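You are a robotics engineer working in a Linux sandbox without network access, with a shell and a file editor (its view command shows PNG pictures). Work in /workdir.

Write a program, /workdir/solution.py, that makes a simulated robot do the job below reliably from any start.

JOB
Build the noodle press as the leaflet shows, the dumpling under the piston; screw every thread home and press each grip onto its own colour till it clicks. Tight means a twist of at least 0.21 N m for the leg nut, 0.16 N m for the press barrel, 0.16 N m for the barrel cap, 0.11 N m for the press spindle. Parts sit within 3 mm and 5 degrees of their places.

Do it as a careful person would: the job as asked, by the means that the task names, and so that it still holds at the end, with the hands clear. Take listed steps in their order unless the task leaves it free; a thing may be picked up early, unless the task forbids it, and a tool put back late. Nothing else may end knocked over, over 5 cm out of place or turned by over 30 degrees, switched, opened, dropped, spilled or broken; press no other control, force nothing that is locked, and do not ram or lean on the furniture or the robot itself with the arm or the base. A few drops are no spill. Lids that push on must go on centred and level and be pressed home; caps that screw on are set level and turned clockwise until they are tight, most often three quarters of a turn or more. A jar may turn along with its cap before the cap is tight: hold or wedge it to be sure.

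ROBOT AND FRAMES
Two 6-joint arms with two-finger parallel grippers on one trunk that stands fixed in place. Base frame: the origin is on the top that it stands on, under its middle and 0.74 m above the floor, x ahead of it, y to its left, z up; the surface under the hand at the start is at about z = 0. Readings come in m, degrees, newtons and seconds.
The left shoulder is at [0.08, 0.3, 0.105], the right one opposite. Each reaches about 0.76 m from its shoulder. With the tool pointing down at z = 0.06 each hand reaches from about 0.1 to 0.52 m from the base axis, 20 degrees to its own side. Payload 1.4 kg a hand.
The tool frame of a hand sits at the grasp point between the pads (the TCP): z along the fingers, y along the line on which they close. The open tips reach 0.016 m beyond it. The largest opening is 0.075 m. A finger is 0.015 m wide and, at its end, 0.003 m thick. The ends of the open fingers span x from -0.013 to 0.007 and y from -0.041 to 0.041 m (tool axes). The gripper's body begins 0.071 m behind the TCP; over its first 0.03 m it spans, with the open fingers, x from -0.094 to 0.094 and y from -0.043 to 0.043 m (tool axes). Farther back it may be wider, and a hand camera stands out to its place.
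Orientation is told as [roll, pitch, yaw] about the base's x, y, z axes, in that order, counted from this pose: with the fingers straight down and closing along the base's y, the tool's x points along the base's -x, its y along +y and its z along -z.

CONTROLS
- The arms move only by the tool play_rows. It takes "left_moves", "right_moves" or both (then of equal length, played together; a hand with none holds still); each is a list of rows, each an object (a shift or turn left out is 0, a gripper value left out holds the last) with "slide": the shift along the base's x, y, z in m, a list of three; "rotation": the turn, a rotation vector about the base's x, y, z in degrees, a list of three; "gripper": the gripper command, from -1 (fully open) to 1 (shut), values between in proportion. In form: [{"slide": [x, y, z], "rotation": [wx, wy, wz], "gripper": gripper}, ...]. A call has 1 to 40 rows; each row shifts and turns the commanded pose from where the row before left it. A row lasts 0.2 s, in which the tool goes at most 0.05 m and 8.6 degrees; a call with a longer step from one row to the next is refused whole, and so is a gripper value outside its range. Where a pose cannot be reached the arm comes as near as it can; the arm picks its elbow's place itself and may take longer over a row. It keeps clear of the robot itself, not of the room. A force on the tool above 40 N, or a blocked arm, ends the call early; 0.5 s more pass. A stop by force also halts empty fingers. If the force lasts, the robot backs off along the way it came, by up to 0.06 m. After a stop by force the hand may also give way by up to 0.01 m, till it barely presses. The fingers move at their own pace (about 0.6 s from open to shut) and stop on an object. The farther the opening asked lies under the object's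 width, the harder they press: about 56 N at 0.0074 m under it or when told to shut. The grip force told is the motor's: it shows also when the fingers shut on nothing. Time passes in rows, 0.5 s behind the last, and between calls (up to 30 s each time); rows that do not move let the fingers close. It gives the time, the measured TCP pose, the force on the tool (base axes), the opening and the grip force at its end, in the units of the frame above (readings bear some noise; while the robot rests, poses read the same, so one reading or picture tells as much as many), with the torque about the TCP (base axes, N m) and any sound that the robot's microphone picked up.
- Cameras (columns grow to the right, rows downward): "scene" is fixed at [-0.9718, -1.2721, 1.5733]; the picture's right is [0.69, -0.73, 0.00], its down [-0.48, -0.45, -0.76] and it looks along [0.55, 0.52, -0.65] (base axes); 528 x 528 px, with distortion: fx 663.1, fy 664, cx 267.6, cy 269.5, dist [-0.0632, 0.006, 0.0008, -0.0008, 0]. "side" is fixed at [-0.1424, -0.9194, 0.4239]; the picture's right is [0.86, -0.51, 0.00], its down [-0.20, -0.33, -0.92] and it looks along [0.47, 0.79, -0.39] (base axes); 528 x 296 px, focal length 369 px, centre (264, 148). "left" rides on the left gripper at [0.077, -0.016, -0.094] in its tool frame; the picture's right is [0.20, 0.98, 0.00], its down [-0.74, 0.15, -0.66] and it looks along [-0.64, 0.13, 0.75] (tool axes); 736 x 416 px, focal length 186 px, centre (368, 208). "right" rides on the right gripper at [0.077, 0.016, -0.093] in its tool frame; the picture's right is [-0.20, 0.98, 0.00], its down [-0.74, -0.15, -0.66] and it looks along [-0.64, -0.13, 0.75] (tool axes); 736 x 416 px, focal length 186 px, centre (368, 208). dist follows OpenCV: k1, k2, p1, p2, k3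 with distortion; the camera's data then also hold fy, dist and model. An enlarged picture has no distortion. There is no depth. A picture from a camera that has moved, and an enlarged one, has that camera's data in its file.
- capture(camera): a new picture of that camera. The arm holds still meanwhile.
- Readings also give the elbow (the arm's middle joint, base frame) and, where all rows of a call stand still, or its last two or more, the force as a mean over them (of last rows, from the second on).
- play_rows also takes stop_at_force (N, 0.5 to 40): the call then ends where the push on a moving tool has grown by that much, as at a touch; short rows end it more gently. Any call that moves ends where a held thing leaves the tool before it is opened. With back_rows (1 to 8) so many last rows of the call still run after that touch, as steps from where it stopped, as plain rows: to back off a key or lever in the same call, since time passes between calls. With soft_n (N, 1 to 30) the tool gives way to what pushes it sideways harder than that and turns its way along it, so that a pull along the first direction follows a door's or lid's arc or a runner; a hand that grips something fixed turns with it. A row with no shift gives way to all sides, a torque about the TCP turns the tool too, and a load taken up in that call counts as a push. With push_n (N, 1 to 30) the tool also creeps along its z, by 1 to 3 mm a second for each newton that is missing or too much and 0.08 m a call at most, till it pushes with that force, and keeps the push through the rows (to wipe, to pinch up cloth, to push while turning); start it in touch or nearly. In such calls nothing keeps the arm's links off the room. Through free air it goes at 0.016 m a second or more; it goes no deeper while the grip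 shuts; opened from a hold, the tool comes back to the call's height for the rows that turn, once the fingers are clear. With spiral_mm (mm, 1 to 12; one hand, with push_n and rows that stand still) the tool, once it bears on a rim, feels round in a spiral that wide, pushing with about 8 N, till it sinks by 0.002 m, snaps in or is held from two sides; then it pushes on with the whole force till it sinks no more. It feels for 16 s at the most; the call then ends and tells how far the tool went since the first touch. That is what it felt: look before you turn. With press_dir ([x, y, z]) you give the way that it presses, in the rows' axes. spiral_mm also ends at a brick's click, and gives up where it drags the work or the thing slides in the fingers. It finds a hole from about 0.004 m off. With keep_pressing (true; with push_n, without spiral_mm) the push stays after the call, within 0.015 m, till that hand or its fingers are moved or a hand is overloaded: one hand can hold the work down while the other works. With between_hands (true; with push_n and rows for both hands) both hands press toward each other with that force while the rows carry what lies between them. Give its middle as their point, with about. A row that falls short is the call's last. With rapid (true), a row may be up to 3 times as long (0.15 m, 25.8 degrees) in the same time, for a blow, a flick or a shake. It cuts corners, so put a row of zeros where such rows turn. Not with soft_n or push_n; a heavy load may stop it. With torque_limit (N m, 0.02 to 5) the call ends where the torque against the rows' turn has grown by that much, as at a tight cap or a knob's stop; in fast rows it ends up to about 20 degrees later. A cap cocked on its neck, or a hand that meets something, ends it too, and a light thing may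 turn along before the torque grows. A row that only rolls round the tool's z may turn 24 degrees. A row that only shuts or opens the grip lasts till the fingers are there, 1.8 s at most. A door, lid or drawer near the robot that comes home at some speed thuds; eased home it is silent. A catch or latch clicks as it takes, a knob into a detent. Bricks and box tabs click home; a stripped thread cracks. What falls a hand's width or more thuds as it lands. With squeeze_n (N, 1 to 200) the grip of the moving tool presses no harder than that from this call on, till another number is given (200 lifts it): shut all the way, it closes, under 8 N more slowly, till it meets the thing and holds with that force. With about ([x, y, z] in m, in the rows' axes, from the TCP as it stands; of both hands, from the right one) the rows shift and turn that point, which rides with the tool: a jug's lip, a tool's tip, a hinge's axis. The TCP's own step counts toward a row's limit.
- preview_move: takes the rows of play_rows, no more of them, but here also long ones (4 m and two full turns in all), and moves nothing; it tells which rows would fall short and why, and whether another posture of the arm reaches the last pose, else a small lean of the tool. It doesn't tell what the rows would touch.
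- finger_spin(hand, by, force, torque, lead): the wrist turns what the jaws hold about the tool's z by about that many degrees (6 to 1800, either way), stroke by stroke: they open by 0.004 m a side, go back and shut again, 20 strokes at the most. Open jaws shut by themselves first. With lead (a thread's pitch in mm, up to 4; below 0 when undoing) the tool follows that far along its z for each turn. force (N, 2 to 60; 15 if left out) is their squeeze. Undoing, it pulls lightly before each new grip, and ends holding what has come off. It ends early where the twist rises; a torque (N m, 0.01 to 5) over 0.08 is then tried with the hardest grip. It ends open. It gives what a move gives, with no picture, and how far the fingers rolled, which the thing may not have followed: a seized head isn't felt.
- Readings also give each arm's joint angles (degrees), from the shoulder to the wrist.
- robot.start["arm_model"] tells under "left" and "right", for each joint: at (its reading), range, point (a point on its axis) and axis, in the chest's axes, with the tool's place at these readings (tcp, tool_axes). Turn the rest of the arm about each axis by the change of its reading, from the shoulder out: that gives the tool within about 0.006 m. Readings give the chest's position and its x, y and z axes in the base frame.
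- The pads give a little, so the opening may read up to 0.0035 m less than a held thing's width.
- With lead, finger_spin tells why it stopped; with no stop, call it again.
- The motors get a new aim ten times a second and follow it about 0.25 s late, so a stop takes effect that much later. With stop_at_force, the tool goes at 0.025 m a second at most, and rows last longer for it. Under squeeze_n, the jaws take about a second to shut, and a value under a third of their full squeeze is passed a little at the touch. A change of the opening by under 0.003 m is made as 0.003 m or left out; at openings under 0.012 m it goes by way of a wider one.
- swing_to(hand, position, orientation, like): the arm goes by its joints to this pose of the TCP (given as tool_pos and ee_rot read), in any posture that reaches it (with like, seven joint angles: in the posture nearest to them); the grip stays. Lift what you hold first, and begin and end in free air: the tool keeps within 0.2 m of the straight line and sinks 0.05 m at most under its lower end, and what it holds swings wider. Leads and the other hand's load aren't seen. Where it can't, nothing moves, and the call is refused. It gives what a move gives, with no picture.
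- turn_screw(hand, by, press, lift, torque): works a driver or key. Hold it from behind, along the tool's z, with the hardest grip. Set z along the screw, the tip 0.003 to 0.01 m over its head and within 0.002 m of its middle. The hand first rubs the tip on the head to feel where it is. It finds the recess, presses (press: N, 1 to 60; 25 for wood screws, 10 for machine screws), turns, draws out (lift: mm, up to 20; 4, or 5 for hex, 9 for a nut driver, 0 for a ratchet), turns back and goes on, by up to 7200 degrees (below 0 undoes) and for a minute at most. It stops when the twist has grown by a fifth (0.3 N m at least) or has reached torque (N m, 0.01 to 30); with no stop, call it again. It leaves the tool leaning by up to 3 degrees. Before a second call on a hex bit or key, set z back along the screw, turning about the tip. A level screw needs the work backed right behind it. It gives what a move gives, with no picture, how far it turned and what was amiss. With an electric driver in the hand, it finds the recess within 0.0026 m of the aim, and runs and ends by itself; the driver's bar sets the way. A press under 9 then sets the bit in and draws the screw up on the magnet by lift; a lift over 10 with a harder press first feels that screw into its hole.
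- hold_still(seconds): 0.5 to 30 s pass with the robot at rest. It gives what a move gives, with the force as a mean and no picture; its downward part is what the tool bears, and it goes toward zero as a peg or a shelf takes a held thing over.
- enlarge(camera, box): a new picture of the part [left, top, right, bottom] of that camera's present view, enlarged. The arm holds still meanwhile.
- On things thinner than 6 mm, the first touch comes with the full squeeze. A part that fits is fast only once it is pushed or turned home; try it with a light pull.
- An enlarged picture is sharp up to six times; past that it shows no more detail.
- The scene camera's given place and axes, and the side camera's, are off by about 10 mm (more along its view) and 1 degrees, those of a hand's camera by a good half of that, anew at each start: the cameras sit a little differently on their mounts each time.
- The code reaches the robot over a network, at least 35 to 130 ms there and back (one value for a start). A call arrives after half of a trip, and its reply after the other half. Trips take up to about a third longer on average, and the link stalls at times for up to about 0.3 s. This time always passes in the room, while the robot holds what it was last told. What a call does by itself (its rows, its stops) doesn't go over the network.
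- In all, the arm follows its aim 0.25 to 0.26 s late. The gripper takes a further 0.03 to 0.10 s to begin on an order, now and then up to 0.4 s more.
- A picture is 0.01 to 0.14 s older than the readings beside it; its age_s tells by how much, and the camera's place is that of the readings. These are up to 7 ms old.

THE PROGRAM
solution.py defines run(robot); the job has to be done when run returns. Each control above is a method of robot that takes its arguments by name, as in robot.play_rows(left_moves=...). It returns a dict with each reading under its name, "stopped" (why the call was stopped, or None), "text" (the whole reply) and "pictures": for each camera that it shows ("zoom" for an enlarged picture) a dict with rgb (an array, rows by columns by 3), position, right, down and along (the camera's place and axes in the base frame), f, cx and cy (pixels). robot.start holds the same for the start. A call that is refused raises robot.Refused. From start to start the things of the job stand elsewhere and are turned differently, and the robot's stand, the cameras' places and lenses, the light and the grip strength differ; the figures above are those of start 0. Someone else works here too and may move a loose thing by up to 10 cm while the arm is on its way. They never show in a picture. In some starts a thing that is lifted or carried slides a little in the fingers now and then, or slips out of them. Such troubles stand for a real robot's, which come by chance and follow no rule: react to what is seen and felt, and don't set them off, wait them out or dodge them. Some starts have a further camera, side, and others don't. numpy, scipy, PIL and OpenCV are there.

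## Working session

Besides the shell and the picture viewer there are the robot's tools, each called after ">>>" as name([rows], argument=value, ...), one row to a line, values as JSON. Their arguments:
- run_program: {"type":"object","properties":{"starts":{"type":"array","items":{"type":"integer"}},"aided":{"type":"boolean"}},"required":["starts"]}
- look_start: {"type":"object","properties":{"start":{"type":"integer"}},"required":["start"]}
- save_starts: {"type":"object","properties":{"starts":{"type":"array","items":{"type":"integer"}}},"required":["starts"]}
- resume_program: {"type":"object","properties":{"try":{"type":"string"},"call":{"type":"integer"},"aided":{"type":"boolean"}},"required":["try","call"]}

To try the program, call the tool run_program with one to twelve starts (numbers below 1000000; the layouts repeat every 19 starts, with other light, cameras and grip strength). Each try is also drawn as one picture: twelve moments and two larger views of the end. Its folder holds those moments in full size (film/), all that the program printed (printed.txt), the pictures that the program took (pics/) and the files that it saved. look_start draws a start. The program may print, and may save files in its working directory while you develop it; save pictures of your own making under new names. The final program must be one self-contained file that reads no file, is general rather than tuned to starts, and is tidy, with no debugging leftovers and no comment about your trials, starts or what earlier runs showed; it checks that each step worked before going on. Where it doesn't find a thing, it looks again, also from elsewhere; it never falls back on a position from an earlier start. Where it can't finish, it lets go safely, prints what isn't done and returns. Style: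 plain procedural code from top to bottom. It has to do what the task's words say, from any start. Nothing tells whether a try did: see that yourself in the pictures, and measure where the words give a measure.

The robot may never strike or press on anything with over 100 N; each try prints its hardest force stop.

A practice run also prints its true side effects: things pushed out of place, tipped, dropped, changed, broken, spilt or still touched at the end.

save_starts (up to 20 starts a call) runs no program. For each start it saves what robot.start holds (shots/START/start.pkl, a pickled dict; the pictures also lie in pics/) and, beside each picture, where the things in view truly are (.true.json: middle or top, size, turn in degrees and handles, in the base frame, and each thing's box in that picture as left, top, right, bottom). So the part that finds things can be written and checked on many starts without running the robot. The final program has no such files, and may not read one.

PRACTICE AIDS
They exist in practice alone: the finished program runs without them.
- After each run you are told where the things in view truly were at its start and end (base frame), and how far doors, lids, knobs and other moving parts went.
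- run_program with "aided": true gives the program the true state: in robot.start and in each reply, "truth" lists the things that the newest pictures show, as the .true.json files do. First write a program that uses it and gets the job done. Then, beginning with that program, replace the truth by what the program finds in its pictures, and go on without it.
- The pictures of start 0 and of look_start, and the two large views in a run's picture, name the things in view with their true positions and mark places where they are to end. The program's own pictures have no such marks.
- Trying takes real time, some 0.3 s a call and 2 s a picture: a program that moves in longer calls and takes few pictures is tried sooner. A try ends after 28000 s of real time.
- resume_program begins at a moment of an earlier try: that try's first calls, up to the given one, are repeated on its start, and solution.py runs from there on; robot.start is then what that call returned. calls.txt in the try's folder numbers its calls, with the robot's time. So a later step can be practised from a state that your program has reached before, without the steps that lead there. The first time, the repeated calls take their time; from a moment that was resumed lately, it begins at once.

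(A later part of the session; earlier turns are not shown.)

```bash
cd /workdir && ls && wc -l src/*.py && cat src/pa_job.py
```

```text
dev
mc
pics
runs
shots
solution.py
src
start0
   154 src/p1_arm.py
   238 src/p2_shapes.py
   179 src/p3_belief.py
   281 src/p4_sight.py
   296 src/p5_motion.py
   491 src/p6_finding.py
   489 src/p7_handling.py
   142 src/p8_fitting.py
   183 src/p9_screwing.py
   353 src/pa_job.py
  2806 total


# ---------------------------------------------------------------- the job

STEPS = (  # the leaflet's order: each part, what it goes on, and its seat's height there in mm
    ("dish", "base", 14), ("leg 1", "base", 14), ("leg 2", "base", 14), ("leg 3", "base", 14), ("plate", "base", 84.4),
    ("nut 1", "leg 1", 80.4), ("nut 2", "leg 2", 80.4), ("nut 3", "leg 3", 80.4), ("die", "plate", 10),
    ("barrel", "plate", 10), ("dumpling", "barrel", 3), ("piston", "barrel", 39), ("cap", "barrel", 68),
    ("spindle", "cap", 6), ("red grip", "spindle", 61.3), ("green grip", "spindle", 61.3))
PINCH_GAP = 0.06
PINCHED = 0.0364
TOPPLING = 0.052  # the cap can't rest on its side: to be turned over it is let go aslant, this high over the table
HANDY = 1.7
ATTEMPTS = 12


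def seats_of(name, height):
    """The poses in its holder's frame at which the part is in place."""
    if "grip" in name:
        return pose([PIN_X[name.split()[0]] * MM, 0, height * MM]) @ likenesses(name)
    if "leg" not in name:
        return raised(height * MM) @ likenesses("nut" if name in ("spindle", "dumpling") else name)
    sockets = spin(2, LEG_ANGLES) @ pose([0.08, 0, height * MM])
    taken = [belief["value"][other][:2, 3] for other in rig["done"] if "leg" in other]
    return np.concatenate([socket @ likenesses(name) for socket in sockets
                           if all(length(socket[:2, 3] - place) > 0.03 for place in taken)])


def seat_under(name, holder, seats):
    """The seat on which the part sits, or in whose thread; None if it is elsewhere."""
    offsets = inverse(where(holder) @ seats) @ where(name)
    best = np.argmin(length(offsets[:, :3, 3]) + 0.01 * np.abs(heading(offsets)))
    centred = length(offsets[best, :2, 3]) < (4 if name in ("dish", "dumpling") else 2.5) * MM
    highest = ENTRIES[kind_of(name)][0] + (2.5 if name == "spindle" else 0.5) if kind_of(name) in THREADS else 10 if "grip" in name else 2.5
    entered = offsets[best, 2, 3] < highest * MM
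    return seats[best] if centred and entered and lean(offsets[best]) < 5 * DEG else None


def goals_of(name, holder, seats):
    """Where the hand has to take the part, from how far above it comes, and how far it then has to turn it."""
    mouth, release = ENTRIES[kind_of(name)][:2]
    sweep = {"nut": 30, "barrel": 60, "cap": 60, "spindle": 30}.get(kind_of(name), 0) * DEG
    return where(holder) @ seats @ raised(release * MM), (mouth - release + 12) * MM, sweep


def plan_from(name, frame, goals):
    """The plan to take the part to the goals, if it lay at this pose."""
    value, parent = belief["value"][name], belief["parent"][name]
    belief["value"][name], belief["parent"][name] = frame, None
    plan = plan_move(name, *goals)
    belief["value"][name], belief["parent"][name] = value, parent
    return plan


def handy_rests(name, goals, limit):
    """Poses on the table, each with those that look the same, from which the part can be taken handily to the goals."""
    places = free_places(name, [nearest_arm(middle_of(name)), nearest_arm(where("base")[:3, 3])])
    fallen = lean(where(name) @ likenesses(name)).min() > 25 * DEG
    tips = [tip for tip in TIPS[kind_of(name)] if tip == 0 or fallen and tip * DEG < max(100 * DEG, lean(where(name)) + 0.3)]
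    tips = tips or TIPS[kind_of(name)]
    for number, place in enumerate(places[:80:2]):
        rests = [frame for tip, frame in resting_poses(name, True) if tip == tips[number % len(tips)]]
        rest = rests[chance.integers(len(rests))]
        onward = plan_from(name, pose(place) @ rest, goals)
        if onward and onward["placing"] < min(limit, HANDY + 0.1 * number) and onward["cost"] < 2 * HANDY + 0.1 * number:
            leans = (0, -9, 9) if lean(rest) > 45 * DEG and name != "spindle" else (0,)
            frames = [pose(place) @ on_table(name, pose(axes=rest[:3, :3]) @ spin(0, one * DEG)) for one in leans]
            if name == "cap" and lean(where(name)) > 120 * DEG > lean(rest):
                frames = pose(place + TOPPLING * UP) @ spin(2, np.arange(0, 360, 30) * DEG) @ on_table(name, spin(0, 57 * DEG))
            yield np.concatenate([frame @ likenesses(name) for frame in frames])


def plan_shift(name, goals, limit, depth=2):
    """A plan, with its poses, to set the part down where it can be taken on to the goals, if need be by more shifts."""
    plans, beyond_reach = [], []
    for _, frames in zip(range(10), handy_rests(name, goals, limit)):
        plan = plan_move(name, frames, 0.02)
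        if plan and plan["cost"] < 2 * HANDY:
            return plan, frames
        plans += [(plan, frames)] if plan else []
        beyond_reach.append(frames)
    if depth and beyond_reach and not plans:
        return plan_shift(name, (np.concatenate(beyond_reach[:3]), 0.02), np.inf, depth - 1)
    return min(plans, key=lambda one: one[0]["cost"], default=(None, None))


def bring(name, holder, seats):
    """Gets the part into a hand and over one of its seats; tells the arm and that seat."""
    plan = plan_move(name, *goals_of(name, holder, seats))
    for shifts in range(4):
        if plan and plan["cost"] + plan["placing"] < (3 + shifts) * HANDY and plan["placing"] < (1 + shifts / 2) * HANDY:
            break
        shift, frames = plan_shift(name, goals_of(name, holder, seats), plan["placing"] - 0.7 if plan else np.inf)
        if shift:
            take(name, shift)
            set_down(shift["side"], name, frames)
        elif plan:
            break
        elif look_from_elsewhere(nearest_arm(middle_of(name)), name) < SEEN:
            lose(name)
            raise Trouble("it is no longer where it was")
        else:
            rescue = plan_rescue(name)
            take(name, rescue)
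            put_aside(rescue["side"], name)
        plan = plan_move(name, *goals_of(name, holder, seats))
    if plan is None:
        raise Trouble("no grasp was found")
    take(name, plan)
    if name == "dumpling" and lean(belief["value"][name]) < np.pi / 2:
        turn_round(name)
    for _ in range(3):
        in_hand = belief["value"][name]
        seat = seats[hover(plan["side"], name, *goals_of(name, holder, seats))]
        look_at_fit(plan["side"], name, holder, seat)
        if length(twist_of(inverse(in_hand) @ belief["value"][name])[3:]) < 8 * DEG:
            break
    return plan["side"], seat


def come_to_pinch(name):
    """Brings a level hand before a grip, to have one finger over it and the other under the bar; tells the arm and grasp."""
    ways = spin(2, np.arange(0, 360, 7.5) * DEG)[:, None] @ spin(0, np.array([90, -90]) * DEG)
    grasps = (raised(10 * MM) @ ways @ pose(-PAD / 2)).reshape(-1, 4, 4)
    paths = pick_poses(name, where(name) @ grasps)[:3]
    costs = np.array([path_cost(side, paths) + crowding(side, paths, PINCH_GAP) for side in SIDES])
    costs += rig["unrest"] * chance.random(costs.shape)
    for arm, way in zip(*np.unravel_index(np.argsort(costs, axis=None)[:20], costs.shape)):
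        side = SIDES[arm]
        if costs[arm, way] < np.inf and permitted(side, paths[::-1, way], PINCH_GAP):
            park(OTHER[side])
            set_gap(side, PINCH_GAP, squeeze_n=200)
            if travel(side, joints_for(side, paths[2, way])):
                return side, grasps[way]
    raise Trouble("the hand can't get at it")


def press_home(name):
    """Squeezes a grip down its pin till it clicks, and with that hold makes sure that the spindle is still tight."""
    side, grasp = come_to_pinch(name)
    grips = [other for other in parts if belief["parent"][other] == "spindle"]
    for back in (0.03, 0.0):
        if max(inspect(side, "spindle", *grips)) < SEEN:
            confirm(side, name)
            raise Trouble("it does not show well")
        slide_to(side, drawn_back(where(name) @ grasp, back), 0.3)
        settle(side, drawn_back(where(name) @ grasp, back), 1 * MM + back / 30)
    set_gap(side, 0)
    if abs(arms[side]["gap"] - PINCHED) < 3 * MM:
        tighten(side, "spindle", 8 * NIP, 0.33)
    set_gap(side, PINCH_GAP)
    doubt(name, spread(0.1, 3, 0.5, 0))
    draw_back(side)
    confirm(side, name)
    if not rig["clicked"]:
        raise Trouble("it did not click")


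def put_in(name, holder, seats):
    """Takes the part as far into its place as the hand can, and lets go; tells the arm."""
    rig["clicked"] = False
    side, seat = bring(name, holder, seats)
    if "grip" in name and wrong_way_round(side, holder):
        raise Trouble("the pins stand the other way round")
    if not enter(side, name, holder, seat):
        raise Trouble("it did not go in")
    if name == "dumpling":
        settle(side, tool_for(name, where(holder) @ seat @ raised(ENTRIES[name][1] * MM)))
    let_go(side, name, holder)
    doubt("base", spread(0.4, 0, 0, 0.2))
    fall = miss_of(name, where(holder) @ seat)[2] / MM - ENTRIES[kind_of(name)][1]
    doubt(name, spread(3, max(1.5, 0.7 * fall), 2, 2))
    note_coaxial(name, holder, seat)
    if name == "dumpling":
        believe(name, seat, spread(2, 0.5, 0.5, 1), holder)
    if kind_of(name) not in THREADS:
        draw_back(side)
    if name != "dumpling":
        confirm(side, name)
    return side


def lies_askew(side, name, holder):
    """Looks down the barrel whether the dumpling has tumbled or has landed off the middle."""
    matches = inspect(side, holder, name, around=corners_of(name))[1], look_from_elsewhere(side, name)
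    return max(matches) < 0.75 or length(belief["value"][name][:2, 3]) > 2.4 * MM


def keep_off(name, holder, seats):
    """While a part is missing, keeps the hands high over the table and away from where it may stand on the press."""
    model, missing = SHAPES[kind_of(name)], name not in parts
    middles = apply(where(holder) @ seats @ raised(ENTRIES[kind_of(name)][1] * MM), model["middle"])
    rig["unseen"] = [np.r_[middle, model["radius"]] for middle in np.unique(middles.round(2), axis=0) if missing]
    rig["floor"] = 0.1 * missing


def find_press():
    """Looks where the press stands, which a hand may have dragged; what is built is still where it was put."""
    for name, seated in rig["done"].items():
        turned_on = spin(2, heading(inverse(seated) @ belief["value"][name]))
        add_part(name, seated @ turned_on, spread(0.4, 0.4, 0.4, 2), belief["parent"][name])
    for slack in (1.5, 8, 20):
        doubt("base", spread(slack, 0, 0, 0.7 * slack))
        if look_from_elsewhere(nearest_arm(middle_of("base")), "base") > 0.65:
            return


def find(name, holder, seats):
    """Looks for a part that is not where it was: where it may have dropped back or in, then all over the table."""
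    last = rig["last seen"].get(name, where("base"))[:3, 3]
    seat = seats[np.argmin(length((where(holder) @ seats)[:, :3, 3] - last))]
    guesses = [(holder, seat @ raised(ENTRIES[kind_of(name)][1] * MM * (kind_of(name) in THREADS)))]
    for parent, frame in guesses + [rig["last rest"][name]] if name in rig["last rest"] else ():
        if name not in parts and length(((where(parent) @ frame)[:3, 3] - last)[:2]) < 0.04:
            add_part(name, frame, spread(2, 1, 1.5, 3), parent)
            if look_from_elsewhere(nearest_arm(last), name) < SEEN + 0.15:
                del parts[name]
    if name in parts:
        return
    reach, views = 0.1 + 0.12 * rig["unrest"], round(2 + 5 * rig["unrest"])
    if not explore([name], last * [1, 1, 0], reach, views, fallen=True) and not comb(name, last * [1, 1, 0], 3):
        if name != "dumpling" or length((last - middle_of(holder))[:2]) > 0.03:
            raise Trouble("it was not found")
        add_part(name, seat, spread(2, 0.5, 0.5, 1), holder)
        return
    side = fresh_view(nearest_arm(middle_of(name)), name)
    match = inspect(side, name)[0] if side else 1.0
    if (inspect(side, name)[0] if side and wrong_way_round(side, name) else match) < SEEN + 0.1:
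        del parts[name]
        raise Trouble("what was taken for it is something else")


def recover():
    """Frees both hands after a step that went wrong."""
    for side in SIDES:
        withdraw(side)
        for name in held_by(side):
            put_aside(side, name)


def install(name, holder, seats):
    """Does one step of the leaflet."""
    side = nearest_arm(middle_of("base"))
    if seat_under(name, holder, seats) is None:
        side = put_in(name, holder, seats)
    seat = seat_under(name, holder, seats)
    if seat is None:
        raise Trouble("it does not sit in its place")
    attach(name, holder)
    if kind_of(name) in THREADS:
        screw_home(side, name, holder, seat)
    if "grip" in name:
        press_home(name)
    if name == "dumpling":
        rig["askew"] = lies_askew(side, name, holder)
    rig["done"][name] = belief["value"][name]


def remove(name, holder, seats):
    """Takes the barrel or the dumpling off the press, if it is still there, and sets it down on the table."""
    seat = seat_under(name, holder, seats)
    if name == "barrel" and seat is not None:
        put_aside(screw_off(name, holder, seat), name)
    elif name == "dumpling" and length((middle_of(name) - middle_of(holder))[:2]) < 0.02:
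        shift, frames = plan_shift(name, goals_of(name, holder, seats), np.inf)
        plan = shift or plan_rescue(name)
        take(name, plan)
        if shift:
            set_down(plan["side"], name, frames)
        else:
            put_aside(plan["side"], name)


def persist(work, name, holder, height):
    """Does some work on a part and its seat, trying again after any trouble; tells whether it is done."""
    for attempt in range(ATTEMPTS):
        rig["unrest"] = 0.4 * attempt
        try:
            if attempt:
                recover()
            if "base" not in parts:
                rig["floor"] = 0.1
                find_base()
            seats = seats_of(name, height)
            keep_off(name, holder, seats)
            if attempt:
                find_press()
            if name not in parts:
                find(name, holder, seats)
            elif attempt and belief["parent"][name] == holder:
                doubt(name, spread(1, 1, 1, 2))
                look_from_elsewhere(nearest_arm(middle_of("base")), name)
            keep_off(name, holder, seats)
            work(name, holder, seats)
            return True
        except Exception as trouble:
            print(f"{name}: {trouble}")
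    return False


def empty_barrel():
    """No finger reaches the dumpling down in the barrel: the barrel has to come off first."""
    print("dumpling: it has landed askew")
    del rig["done"]["barrel"], rig["done"]["dumpling"]
    add_part("dumpling", raised(3 * MM), spread(2, 0.5, 0.5, 1), "die")
    if persist(remove, "barrel", "plate", 10):
        persist(remove, "dumpling", "die", 3)


def build(redos):
    """Does the steps that are left, in their order."""
    for name, holder, height in STEPS:
        if name not in rig["done"] and not persist(install, name, holder, height) and "grip" not in name:
            return
        if name == "dumpling" and rig["askew"] and redos:
            empty_barrel()
            build(redos - 1)
            return


def leave():
    """Sets down what is still held and takes both hands away from the press."""
    for _ in range(3):
        try:
            recover()
            if all([park(side) for side in SIDES]):
                return
        except Exception as trouble:
            print(f"leaving: {trouble}")


def get_ready():
    """Takes stock, anew after any trouble; tells whether that worked."""
    for attempt in range(6):
        try:
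            if attempt:
                recover()
            else:
                lift_hands()
            take_stock()
            return True
        except Exception as trouble:
            print(f"looking round: {trouble}")
    return False


def run(robot):
    wake(robot)
    if get_ready():
        build(redos=5)
    leave()
    missing = [name for name, _, _ in STEPS if name not in rig["done"]]
    print("Not done: " + ", ".join(missing) if missing else "The press is built.")
```

```bash
cd /workdir && cat src/p5_motion.py src/p9_screwing.py
```

```text
# ---------------------------------------------------------------- moving

TRAVEL_ROOM = 0.018
FRICTION = np.array([0.05, 0.15, 0.15, 0.6, 0.38, 0.55]) * DEG
rig = {}


class Trouble(Exception):
    """A step did not go as planned."""


def read_tool(reply, side):
    axes = Rotation.from_euler("xyz", reply[side + "_ee_rot"], degrees=True).as_matrix()
    return pose(reply[side + "_tool_pos"] - ROOT[side], axes) @ DOWNWARD


def note_reading(reply):
    for side in SIDES:
        arms[side]["gap"] = reply[side + "_finger_gap"]
        arms[side]["grip"] = reply[side + "_finger_force"]
        arms[side]["force"] = np.array(reply[side + "_wrist_force"])
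        arms[side]["torque"] = np.array(reply[side + "_ft_torque"])
        note_joints(side, solve_chain(read_tool(reply, side)))


def start_afresh(side):
    """At the start and after a stop, the motors are told to stay where they are."""
    arm = arms[side]
    arm.update({"told": arm["joints"], "aim": arm["joints"], "way": 0.0})


def order(control, **arguments):
    """Calls one of the robot's controls, and notices when a part has left a hand."""
    try:
        reply = getattr(rig["robot"], control)(**arguments)
    except rig["robot"].Refused as refusal:
        raise Trouble(str(refusal)) from None
    for sound in re.findall("snap|click|pop", str(reply.get("heard"))):
        rig["clicked"] = sound != "pop"
    if "left_tool_pos" in reply:
        note_reading(reply)
        reply["stopped"] = reply["stopped"] or ("out of reach" if "out of reach" in reply["text"] else None)
        for side in SIDES:
            stopped = reply["stopped"] if side + "_moves" in arguments else None
            if stopped:
                start_afresh(side)
            for name in held_by(side):
                if arms[side]["gap"] < arms[side]["least gap"] or "left the tool" in str(stopped):
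                    lose(name)
                    raise Trouble("it slipped out of the hand")
    return reply


def lose(name):
    """Forgets a part, but for where it was last."""
    rig["last seen"][name] = where(name)
    if belief["parent"][name] not in SIDES:
        rig["last rest"][name] = belief["parent"][name], belief["value"][name]
    del parts[name]


def held_by(side):
    return [name for name in parts if belief["parent"][name] == side]


def rows_along(tools):
    return [{"slide": (last[:3, 3] - first[:3, 3]).tolist(),
             "rotation": (turn_vector(last[:3, :3] @ first[:3, :3].T) / DEG).tolist()} for first, last in zip(tools, tools[1:])]


def tell_motors(side, joints, touch=False):
    """The poses, from the last one told, that take the joints through these readings in spite of their friction.

    A miss of the last aim, the more so after a long way through free air, shows where the command truly stands.
    """
    arm = arms[side]
    gain, limit = 1 - 0.65 * np.exp(-arm["way"] / (25 * DEG)), 0.1 * DEG * (arm["way"] > 0) + 0.03 * arm["way"]
    told = arm["told"] - np.clip(gain * (arm["aim"] - arm["joints"]), -limit, limit)
    steps, leads = np.diff(np.vstack([arm["joints"], joints]), axis=0), [np.zeros(6)]
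    for step in steps:
        leads.append(np.clip(leads[-1] + step / (0.12 * DEG), -1, 1))
    commands = np.vstack([told, joints + FRICTION * leads[1:]])
    arm.update({"told": commands[-1], "aim": joints[-1], "way": 0.0 if touch else length(steps).sum()})
    return chain(commands)[:, 6]


def rows_through(tools, pace):
    """Rows along a fine path of poses, at that share of the full speed, easing in and out."""
    steps = twist_of(inverse(tools[:-1]) @ tools[1:])
    efforts = np.r_[0, np.cumsum(np.maximum(length(steps[:, :3]) / 0.048, length(steps[:, 3:]) / (8.3 * DEG)) + 1e-9)]
    count = int(np.ceil(efforts[-1] / pace + (1 if efforts[-1] > 0.6 * pace else 0)))
    shares = np.r_[0.5, np.ones(count - 2), 0.5] if count > 1 else np.ones(1)
    marks = np.interp(np.cumsum(shares) / shares.sum() * efforts[-1], efforts, np.arange(len(tools)))
    indices = np.minimum(marks.astype(int), len(steps) - 1)
    return rows_along([tools[0], *tools[indices] @ nudge((marks - indices)[:, None] * steps[indices])])


def grip_row(gap):
    return {"gripper": float(np.clip(1 - 2 * gap / WIDEST, -1, 1))}


def play(side, joints, pace=1.0, gap=None, touch=False, **options):
    """Sets the fingers' gap, if given, and sends the arm through these joint readings; tells why it was stopped."""
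    if np.isnan(joints).any():
        return "out of reach"
    rows = rows_through(tell_motors(side, np.atleast_2d(joints), touch), pace) + [{"slide": [0, 0, 0]}]
    rows = rows if gap is None else [grip_row(gap)] + rows
    for first in range(0, len(rows), 40):
        stopped = order("play_rows", **{side + "_moves": rows[first:first + 40]}, rapid=bool(pace > 1), **options)["stopped"]
        if stopped and re.search("force|blocked", stopped):
            raise Trouble("the hand met something")
        if stopped:
            return stopped
    return None


def slide_to(side, tool, pace=0.5, **options):
    """Takes the tool straight to a true pose."""
    return play(side, joints_for(side, between(where(side), tool, np.linspace(0, 1, 13)[1:])), pace, **options)


def set_gap(side, gap, **options):
    return order("play_rows", **{side + "_moves": [grip_row(gap)]}, **options)


def room_from_robot(side, joints, balls):
    """How far balls in the tool's frame are from the arms' feet and from their own arm, as the robot reckons it."""
    frames, across = chain(joints), np.r_[ROOT[OTHER[side]] - ROOT[side], 0]
    hand, room = moved_balls(frames[:, 6], balls), np.full(len(joints), 1.0)
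    fixed = np.vstack([FOOT_BALLS, FOOT_BALLS + across, ARM_BALLS[0] + across])
    body = np.concatenate([np.broadcast_to(fixed, (len(joints), *fixed.shape)), moved_balls(frames[:, 0], ARM_BALLS[0]),
                           moved_balls(frames[:, 1], ARM_BALLS[1][:3])], axis=1)
    for ball in np.moveaxis(body, 1, 0):
        near = length(ball[:, :3] - apply(frames[:, 6], (0, 0, -0.07))) < 0.24
        gaps = length(hand[near, :, :3] - ball[near, None, :3]) - hand[near, :, 3] - ball[near, 3:]
        room[near] = np.minimum(room[near], gaps.min(axis=1))
    return np.maximum(room - 4 * MM, room / 3)


def clearance(side, joints, gap, load=None, skip=()):
    """The least distance between the arm, with a load of balls in its tool's frame, and all but the skipped parts or arm."""
    reachable = joint_room(joints) > 0
    result = np.full(reachable.shape, -1.0)
    if not reachable.any():
        return result
    balls = arm_balls(side, joints[reachable], gap, links=(3, 2, 1))
    hand = hand_balls(gap)
    if load is not None:
        balls = np.concatenate([moved_balls(true_chain(side, joints[reachable])[:, 6], load), balls], axis=1)
    centres, radii = balls[..., :3], balls[..., 3]
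    wall = where("leaflet")[0, 3] + 0.19 if "leaflet" in parts else 0.45 + 0.55 * centres[..., 2]
    gaps = np.minimum(centres[..., 2] - rig["floor"], wall - centres[..., 0])
    for ball in rig["unseen"]:
        gaps = np.minimum(gaps, length(centres - ball[:3]) - ball[3])
    for name, model in parts.items():
        if name not in skip and belief["parent"][name] != side:
            frame = where(name)
            near = length(centres - apply(frame, model["middle"])) < model["radius"] + radii + 0.035
            if near.any():
                gaps[near] = np.minimum(gaps[near], distance_to(model, apply(inverse(frame), centres[near])))
    other = arm_balls(OTHER[side], arms[OTHER[side]]["joints"], arms[OTHER[side]]["gap"])
    other = other[(other[:, 3] > 0.004) & (OTHER[side] not in skip)]
    for ball in other[(length(other[:, None, :3] - centres[:, ::8].reshape(-1, 3)) < 0.2).any(axis=1)]:
        gaps = np.minimum(gaps, length(centres - ball[:3]) - ball[3] - 0.02)
    own = room_from_robot(side, joints[reachable], hand if load is None else np.vstack([hand, load]))
    result[reachable] = np.minimum(np.minimum((gaps - radii).min(axis=1), own), 0.035)
    return result


def near_the_robot(tools):
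    return length(tools[:, None, :2, 3] - [ROOT["left"][:2], ROOT["right"][:2], (0, 0)]).min() < 0.21


def refused_rows(side, joints):
    """The steps between these joint readings at which the robot, which keeps clear of itself, would fall short."""
    if not near_the_robot(true_chain(side, joints)[:, 6]):
        return []
    text = order("preview_move", **{side + "_moves": rows_along(chain(joints)[:, 6])})["text"]
    refused = re.search(r"fall short: row ([\d, ]+)", text)
    return [int(row) for row in re.findall(r"\d+", refused.group(1))] if refused else []


def load_balls(name, in_hand):
    samples = np.vstack(parts[name]["edges"])[::8, :3]
    points = apply(in_hand, np.vstack([parts[name]["corners"][::2], samples]))
    return np.c_[points, np.zeros(len(points))]


def load_of(side):
    return load_balls(held_by(side)[0], belief["value"][held_by(side)[0]]) if held_by(side) else None


def joint_line(first, last):
    return np.linspace(first, last, 2 + int(length((last - first) * [1, 1, 1, 0.6, 0.6, 0.4]) / 0.025))


def room_at(side, joints):
    """The clearance of the arm with its present grip and load."""
    return clearance(side, np.clip(joints, JOINT_LOW + 1e-3, JOINT_HIGH - 1e-3), arms[side]["gap"], load_of(side))


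def way_out(side, joints, wanted=0.7 * TRAVEL_ROOM):
    """Joint readings close by, with more room, that the arm can go to straight from these."""
    for _ in range(3):
        room = room_at(side, joints[None])[0]
        if room > wanted:
            return
        twists = chance.normal(size=(200, 6)) * [0.012, 0.008, 0.012, 0.15, 0.15, 0.05] + [0, 0, -0.022, 0, 0, 0]
        ends = joints_for(side, true_chain(side, joints)[6] @ nudge(twists))
        ends, turns = ends[joint_room(ends) > DEG], length(twists[joint_room(ends) > DEG, 3:])
        rooms = room_at(side, np.linspace(joints, ends, 8)[1:])
        worth = np.where(rooms.min(axis=0) > min(room, 3 * MM) - MM, rooms[-1] + 2 * rooms.min(axis=0) - 0.02 * turns, -1)
        if not len(ends) or worth.max() == -1:
            return
        joints = ends[worth.argmax()]
        yield joints


def get_clear(side):
    for joints in way_out(side, arms[side]["joints"]):
        play(side, joint_line(arms[side]["joints"], joints)[1:], 0.5)


def free_ways(side, start, goal, detours, room=TRAVEL_ROOM):
    """Ways to the goal that touch nothing known, as their corners in joint readings; they are grown from both ends."""
    ends = np.array([start, goal])
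    slack = room_at(side, ends) - MM

    def free(first, last):
        joints = joint_line(first, last)
        needed = np.minimum(room, (slack + 0.03 * length(joints[:, None] - ends)).min(axis=1))
        return all((room_at(side, joints[some]) >= needed[some]).all() for some in (slice(None, None, 5), slice(None)))

    if free(start, goal):
        yield [start, goal]
    vias = chance.normal(size=(4 * detours, 6)) * [0.25, 0.35, 0.35, 0.4, 0.3, 0.3] + [0, -0.3, -0.1, 0, 0, 0]
    vias = vias * chance.uniform(0.2, 1.5, (len(vias), 1)) + start + (goal - start) * chance.uniform(-0.1, 1.1, (len(vias), 1))
    vias = vias[(joint_room(vias) > 4 * DEG) & (room_at(side, vias) > room + 0.005)]
    trees = [[start]], [[goal]]
    for via in vias[np.argsort(length(vias - start) + length(vias - goal))][:detours]:
        joined = []
        for tree in trees:
            nearest = tree[:1] + sorted(tree[1:], key=lambda way: length(way[-1] - via) + len(way))[:3]
            grown = next(([way + [via]] for way in nearest if len(way) < 4 and free(way[-1], via)), [])
            tree += grown
            joined += grown
        if len(joined) == 2:
            yield joined[0] + joined[1][-2::-1]


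def ways_to(side, goal):
    """The straight way if it is free, then ways that first leave and last enter any narrow place."""
    start = arms[side]["joints"]
    yield from free_ways(side, start, goal, 0)
    for wanted, room in TRAVEL_ROOM * np.array([(0.7, 1), (1.7, 0.8), (1.7, 0.6)]):
        out, into = [start, *way_out(side, start, wanted)], [goal, *way_out(side, goal, wanted)]
        for _, corners in zip(range(8), free_ways(side, out[-1], into[-1], 120, room)):
            yield out[:-1] + corners + into[-2::-1]


def steps_along(corners):
    """A way in as many steps as a preview takes."""
    count = min(12, 36 // (len(corners) - 1))
    return np.vstack([corners[0], *(np.linspace(*leg, 1 + count)[1:] for leg in zip(corners, corners[1:]))])


def permitted(side, tools, gap):
    """Whether the robot would let the hand go to these poses."""
    if not near_the_robot(tools):
        return True
    if abs(arms[side]["gap"] - gap) > 2 * MM and not held_by(side):
        set_gap(side, gap, squeeze_n=200)
    park(OTHER[side])
    goals = joints_for(side, tools)
    steps = steps_along(next(ways_to(side, goals[0]), [arms[side]["joints"], goals[0]]))
    return max(refused_rows(side, np.vstack([steps, goals[1:]])), default=0) < len(steps) - 1


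def travel(side, goal):
    """Takes the arm around all known things to these joint readings; tells whether it arrived."""
    for corners in ways_to(side, goal) if joint_room(goal) > 0 else ():
        if not refused_rows(side, steps_along(corners)):
            legs = zip(corners, corners[1:])
            stopped = any(play(side, joint_line(*leg)[1:], 0.75 if held_by(side) else 1.0) for leg in legs)
            return not stopped and length(arms[side]["joints"] - goal) < 6 * DEG
    return False


def come_to(side, tool):
    """Travels to a true pose in a narrow place, the last of the way slowly; tells whether it arrived."""
    goal = joints_for(side, tool)
    way = [goal, *way_out(side, goal)] if joint_room(goal) > 0 else [goal]
    return travel(side, way.pop()) and not any(
        play(side, joint_line(arms[side]["joints"], joints)[1:], 0.4) for joints in way[::-1])


# ---------------------------------------------------------------- screwing

THREADS = {  # the pitch in mm, and the grasps for turning
    "nut": (1.25, [((0, 0), (12,), 27, (0,), 0, 0)]),
    "barrel": (2, [((0, 0), (36,), 55, (0,), 0, 0)]),
    "cap": (2, [((0, 0), (3,), 62, (0,), 0, 0)]),
    "spindle": (4, [((x, 0), (55.5,), 16.5, (0, 180), tilt, abs(tilt) / 45 + abs(x) / 40)
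                    for x in (0, -17, 17) for tilt in (-42, -32, -22, -12, 0, 12, 22, 32, 42)]),
}
TIGHT = 0.5  # N m: more than any of the threads needs, by more than the joints' friction adds to the reading
STROKE_STEP = 5 * DEG
NIP = 3 * DEG
OVER_DUMPLING = 0.046


def pitch_of(name):
    """How far the part sinks as it is turned by one radian."""
    return THREADS[kind_of(name)][0] * MM / (2 * np.pi)


def sweeps_of(free):
    """How far clockwise a stroke can go from each step of a full turn, given at which steps the hand is free."""
    sweeps, count = np.zeros(free.shape), free.shape[-1]
    for index in range(2 * count - 1, -1, -1):
        sweeps[..., index % count] = free[..., index % count] * (sweeps[..., (index + 1) % count] + STROKE_STEP)
    return sweeps - STROKE_STEP


def joints_round(side, name, grasps, rise=0.0):
    frames = where(name) @ raised(rise) @ spin(2, -np.arange(0, 2 * np.pi, STROKE_STEP))
    return joints_for(side, frames @ grasps[..., None, :, :])


def free_sweeps(side, name, grasp, gap):
    joints = joints_round(side, name, grasp)
    return sweeps_of((joint_room(joints) > 4 * DEG) & (clearance(side, joints, gap, skip=[name, OTHER[side]]) > 0))


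def plan_stroke(side, name, rise=0.0):
    """The grasp, in the part's frame, from which the hand can turn the part farthest, and could lift it by the rise."""
    grasps, widths, dislikes = grasps_of(THREADS[kind_of(name)][1])
    starts = slice(1 if parts[name]["repeats"] else None)
    if name == "spindle":
        balls = moved_balls(grasps, np.vstack([hand_balls(widths[0] + more) for more in (5 * MM, OPENING)]))
        rooms = distance_to(parts[name], balls[..., :3].reshape(-1, 3)).reshape(len(grasps), -1) - balls[..., 3]
        dislikes = dislikes + 9 * (rooms.min(axis=1) < 0.4 * MM)
    reached, lifted = (joint_room(joints_round(side, name, grasps, height)) > 4 * DEG for height in (0.0, rise))
    bounds = (sweeps_of(reached) * lifted)[:, starts].max(axis=1) - 0.3 * dislikes
    best = {"worth": -np.inf}
    for number in np.argsort(-bounds)[:12]:
        if bounds[number] > best["worth"]:
            sweeps = (free_sweeps(side, name, grasps[number], open_gap(widths[number])) * lifted[number])[starts]
            plan = {"grasp": spin(2, -sweeps.argmax() * STROKE_STEP) @ grasps[number], "width": widths[number],
                    "sweep": sweeps.max(), "worth": sweeps.max() - 0.3 * dislikes[number]}
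            best = max(best, plan, key=lambda one: one["worth"])
    return best


def wind(side, name, angle, pace, lead=0.0, **options):
    """Turns the part on clockwise, the motors being ahead by the lead; tells how far it went and what stopped it."""
    frame, tool, joints = where(name), where(side), arms[side]["joints"]
    angles = lead + np.linspace(0, angle, 3 + int(abs(angle) / STROKE_STEP))[1:]
    tools = frame @ raised(-angles * pitch_of(name)) @ spin(2, -angles) @ inverse(frame) @ tool
    stopped = play(side, joints_for(side, tools), pace, touch=True, **options)
    if arms[side]["gap"] < 10 * MM:
        lose(name)
        raise Trouble("the fingers did not close on it")
    rough = (joints - arms[side]["joints"])[[0, 5]].sum()
    done = rough - heading(spin(2, rough) @ where(side) @ inverse(tool))
    if belief["parent"][name] != side:
        belief["value"][name] = belief["value"][name] @ raised(-done * pitch_of(name)) @ spin(2, -done)
        doubt(name, spread(0.05, 0.3, 0.1, 4))
    return done, stopped


def swing_back(side, name, plan):
    """Opens the hand and takes it to the stroke's start: round the part if that way is free."""
    here, gap, start = inverse(where(name)) @ where(side), open_gap(plan["width"]), where(name) @ plan["grasp"]
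    sense = np.sign(plan["sweep"])
    angle = sense * ((sense * heading(plan["grasp"] @ inverse(here)) + 60 * DEG) % (2 * np.pi) - 60 * DEG)
    shares = np.linspace(0, 1, 3 + int(abs(angle) / STROKE_STEP))[1:]
    joints = joints_for(side, where(name) @ spin(2, shares * angle) @ between(here, spin(2, -angle) @ plan["grasp"], shares))
    smooth = np.abs(np.diff(joints, axis=0)).max() < 25 * DEG
    if smooth and length(apply(here, PAD) - apply(plan["grasp"], PAD)) < 0.03 and clearance(side, joints, gap)[len(joints) // 8:].min() > -0.5 * MM:
        tilting = abs(lean(here) - lean(plan["grasp"])) > 10 * DEG
        stopped = play(side, joints, 0.8 if tilting else 2.4, gap=gap, squeeze_n=200)
    else:
        set_gap(side, max(gap, arms[side]["gap"]), squeeze_n=200)
        get_clear(side)
        set_gap(side, gap)
        stopped = not come_to(side, start)
    miss = miss_of(side, start)
    if not stopped and (abs(miss[2]) > 1.5 * MM or length(miss[:2]) > 3 * MM):
        settle(side, start, 1.5 * MM)
    if stopped or length(miss_of(side, start)[:3]) > 7 * MM:
        raise Trouble("the hand could not get round it")


def twist_on(side, name):
    """The torque with which the hand turns the part clockwise about its own axis."""
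    return (arms[side]["torque"] + np.cross((where(side) - where(name))[:3, 3], arms[side]["force"]))[2]


def tighten(side, name, sweep, twist=TIGHT):
    """Turns the seated part on in small steps, with the hardest grip; tells whether the twist was reached."""
    set_gap(side, 0, squeeze_n=200)
    lead = 0.0
    for _ in range(min(round(sweep / NIP), 20)):
        done, stopped = wind(side, name, NIP, 0.3, lead)
        lead += NIP - done
        if stopped or twist_on(side, name) > twist:
            return not stopped
    return False


def note_coaxial(name, holder, seat):
    """Takes in that the part is on its seat's axis, at whatever height and turn."""
    here = inverse(where(holder) @ seat) @ where(name)
    constrain(name, holder, seat @ raised(here[2, 3]) @ spin(2, heading(here)), spread(0.3, 100, 0.5, 100))


def height_in_thread(side, name, holder, seat):
    """Looks at the part and tells how far it is above its seat."""
    confirm(side, name)
    miss = miss_of(name, where(holder) @ seat)
    if length(miss[:2]) > 2.5 * MM or lean(inverse(where(holder) @ seat) @ where(name)) > 4 * DEG:
        raise Trouble("it does not sit in its thread")
    note_coaxial(name, holder, seat)
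    return miss[2]


def screw_home(side, name, holder, seat):
    """Turns a part that sits in its thread, stroke by stroke, till it is seated and tight."""
    if plan_stroke(OTHER[side], name)["worth"] > 1.3 * max(plan_stroke(side, name)["worth"], 0) + 15 * DEG:
        withdraw(side)
        side = OTHER[side]
    park(OTHER[side])
    travel_left = ENTRIES[kind_of(name)][1] * MM / pitch_of(name) + 4 * np.pi
    stopped = None
    for stroke in range(60):
        if stroke % 2 == 0 or stopped or name == "spindle":
            height = height_in_thread(side, name, holder, seat)
        plan = plan_stroke(side, name)
        if plan["worth"] < 5 * DEG or travel_left < 0:
            break
        swing_back(side, name, plan)
        if stopped and height < 2.5 * MM:
            if tighten(side, name, plan["sweep"]):
                withdraw(side)
                return
            stopped, travel_left = None, travel_left - np.pi
            continue
        squeeze = np.clip(0.54 / plan["width"], 9, 20)
        gently = name == "spindle" and height < plan["sweep"] * pitch_of(name) + 0.9 * MM
        done, stopped = wind(side, name, plan["sweep"], 0.6 if gently else 2.4, gap=0, squeeze_n=squeeze, torque_limit=0.13)
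        travel_left -= max(done, np.pi / 3)
        if stopped:
            doubt("base", spread(2, 0, 0, 2) * (name == "spindle"))
            set_gap(side, open_gap(plan["width"]), squeeze_n=200)
    raise Trouble("it did not come tight")


def screw_off(name, holder, seat):
    """Turns the barrel out of its thread, stroke by stroke, and lifts it over the dumpling; tells the arm."""
    side = max(SIDES, key=lambda one: plan_stroke(one, name, OVER_DUMPLING)["worth"])
    park(OTHER[side])
    for _ in range(25):
        plan = plan_stroke(side, name, OVER_DUMPLING)
        if plan["worth"] < 5 * DEG:
            break
        plan.update({"grasp": spin(2, -plan["sweep"]) @ plan["grasp"], "sweep": -plan["sweep"]})
        swing_back(side, name, plan)
        height_in_thread(side, name, holder, seat)
        wind(side, name, plan["sweep"], 0.8, gap=0, squeeze_n=200)
        grip_part(side, name, plan)
        if comes_free(side, name):
            slide_to(side, raised(OVER_DUMPLING - 5 * MM) @ where(side), 0.15)
            doubt(name, spread(0.5, 1.5, 1, 1))
            check_held(side, name, inspect(side, name)[0])
            return side
    raise Trouble("it does not come off")
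```

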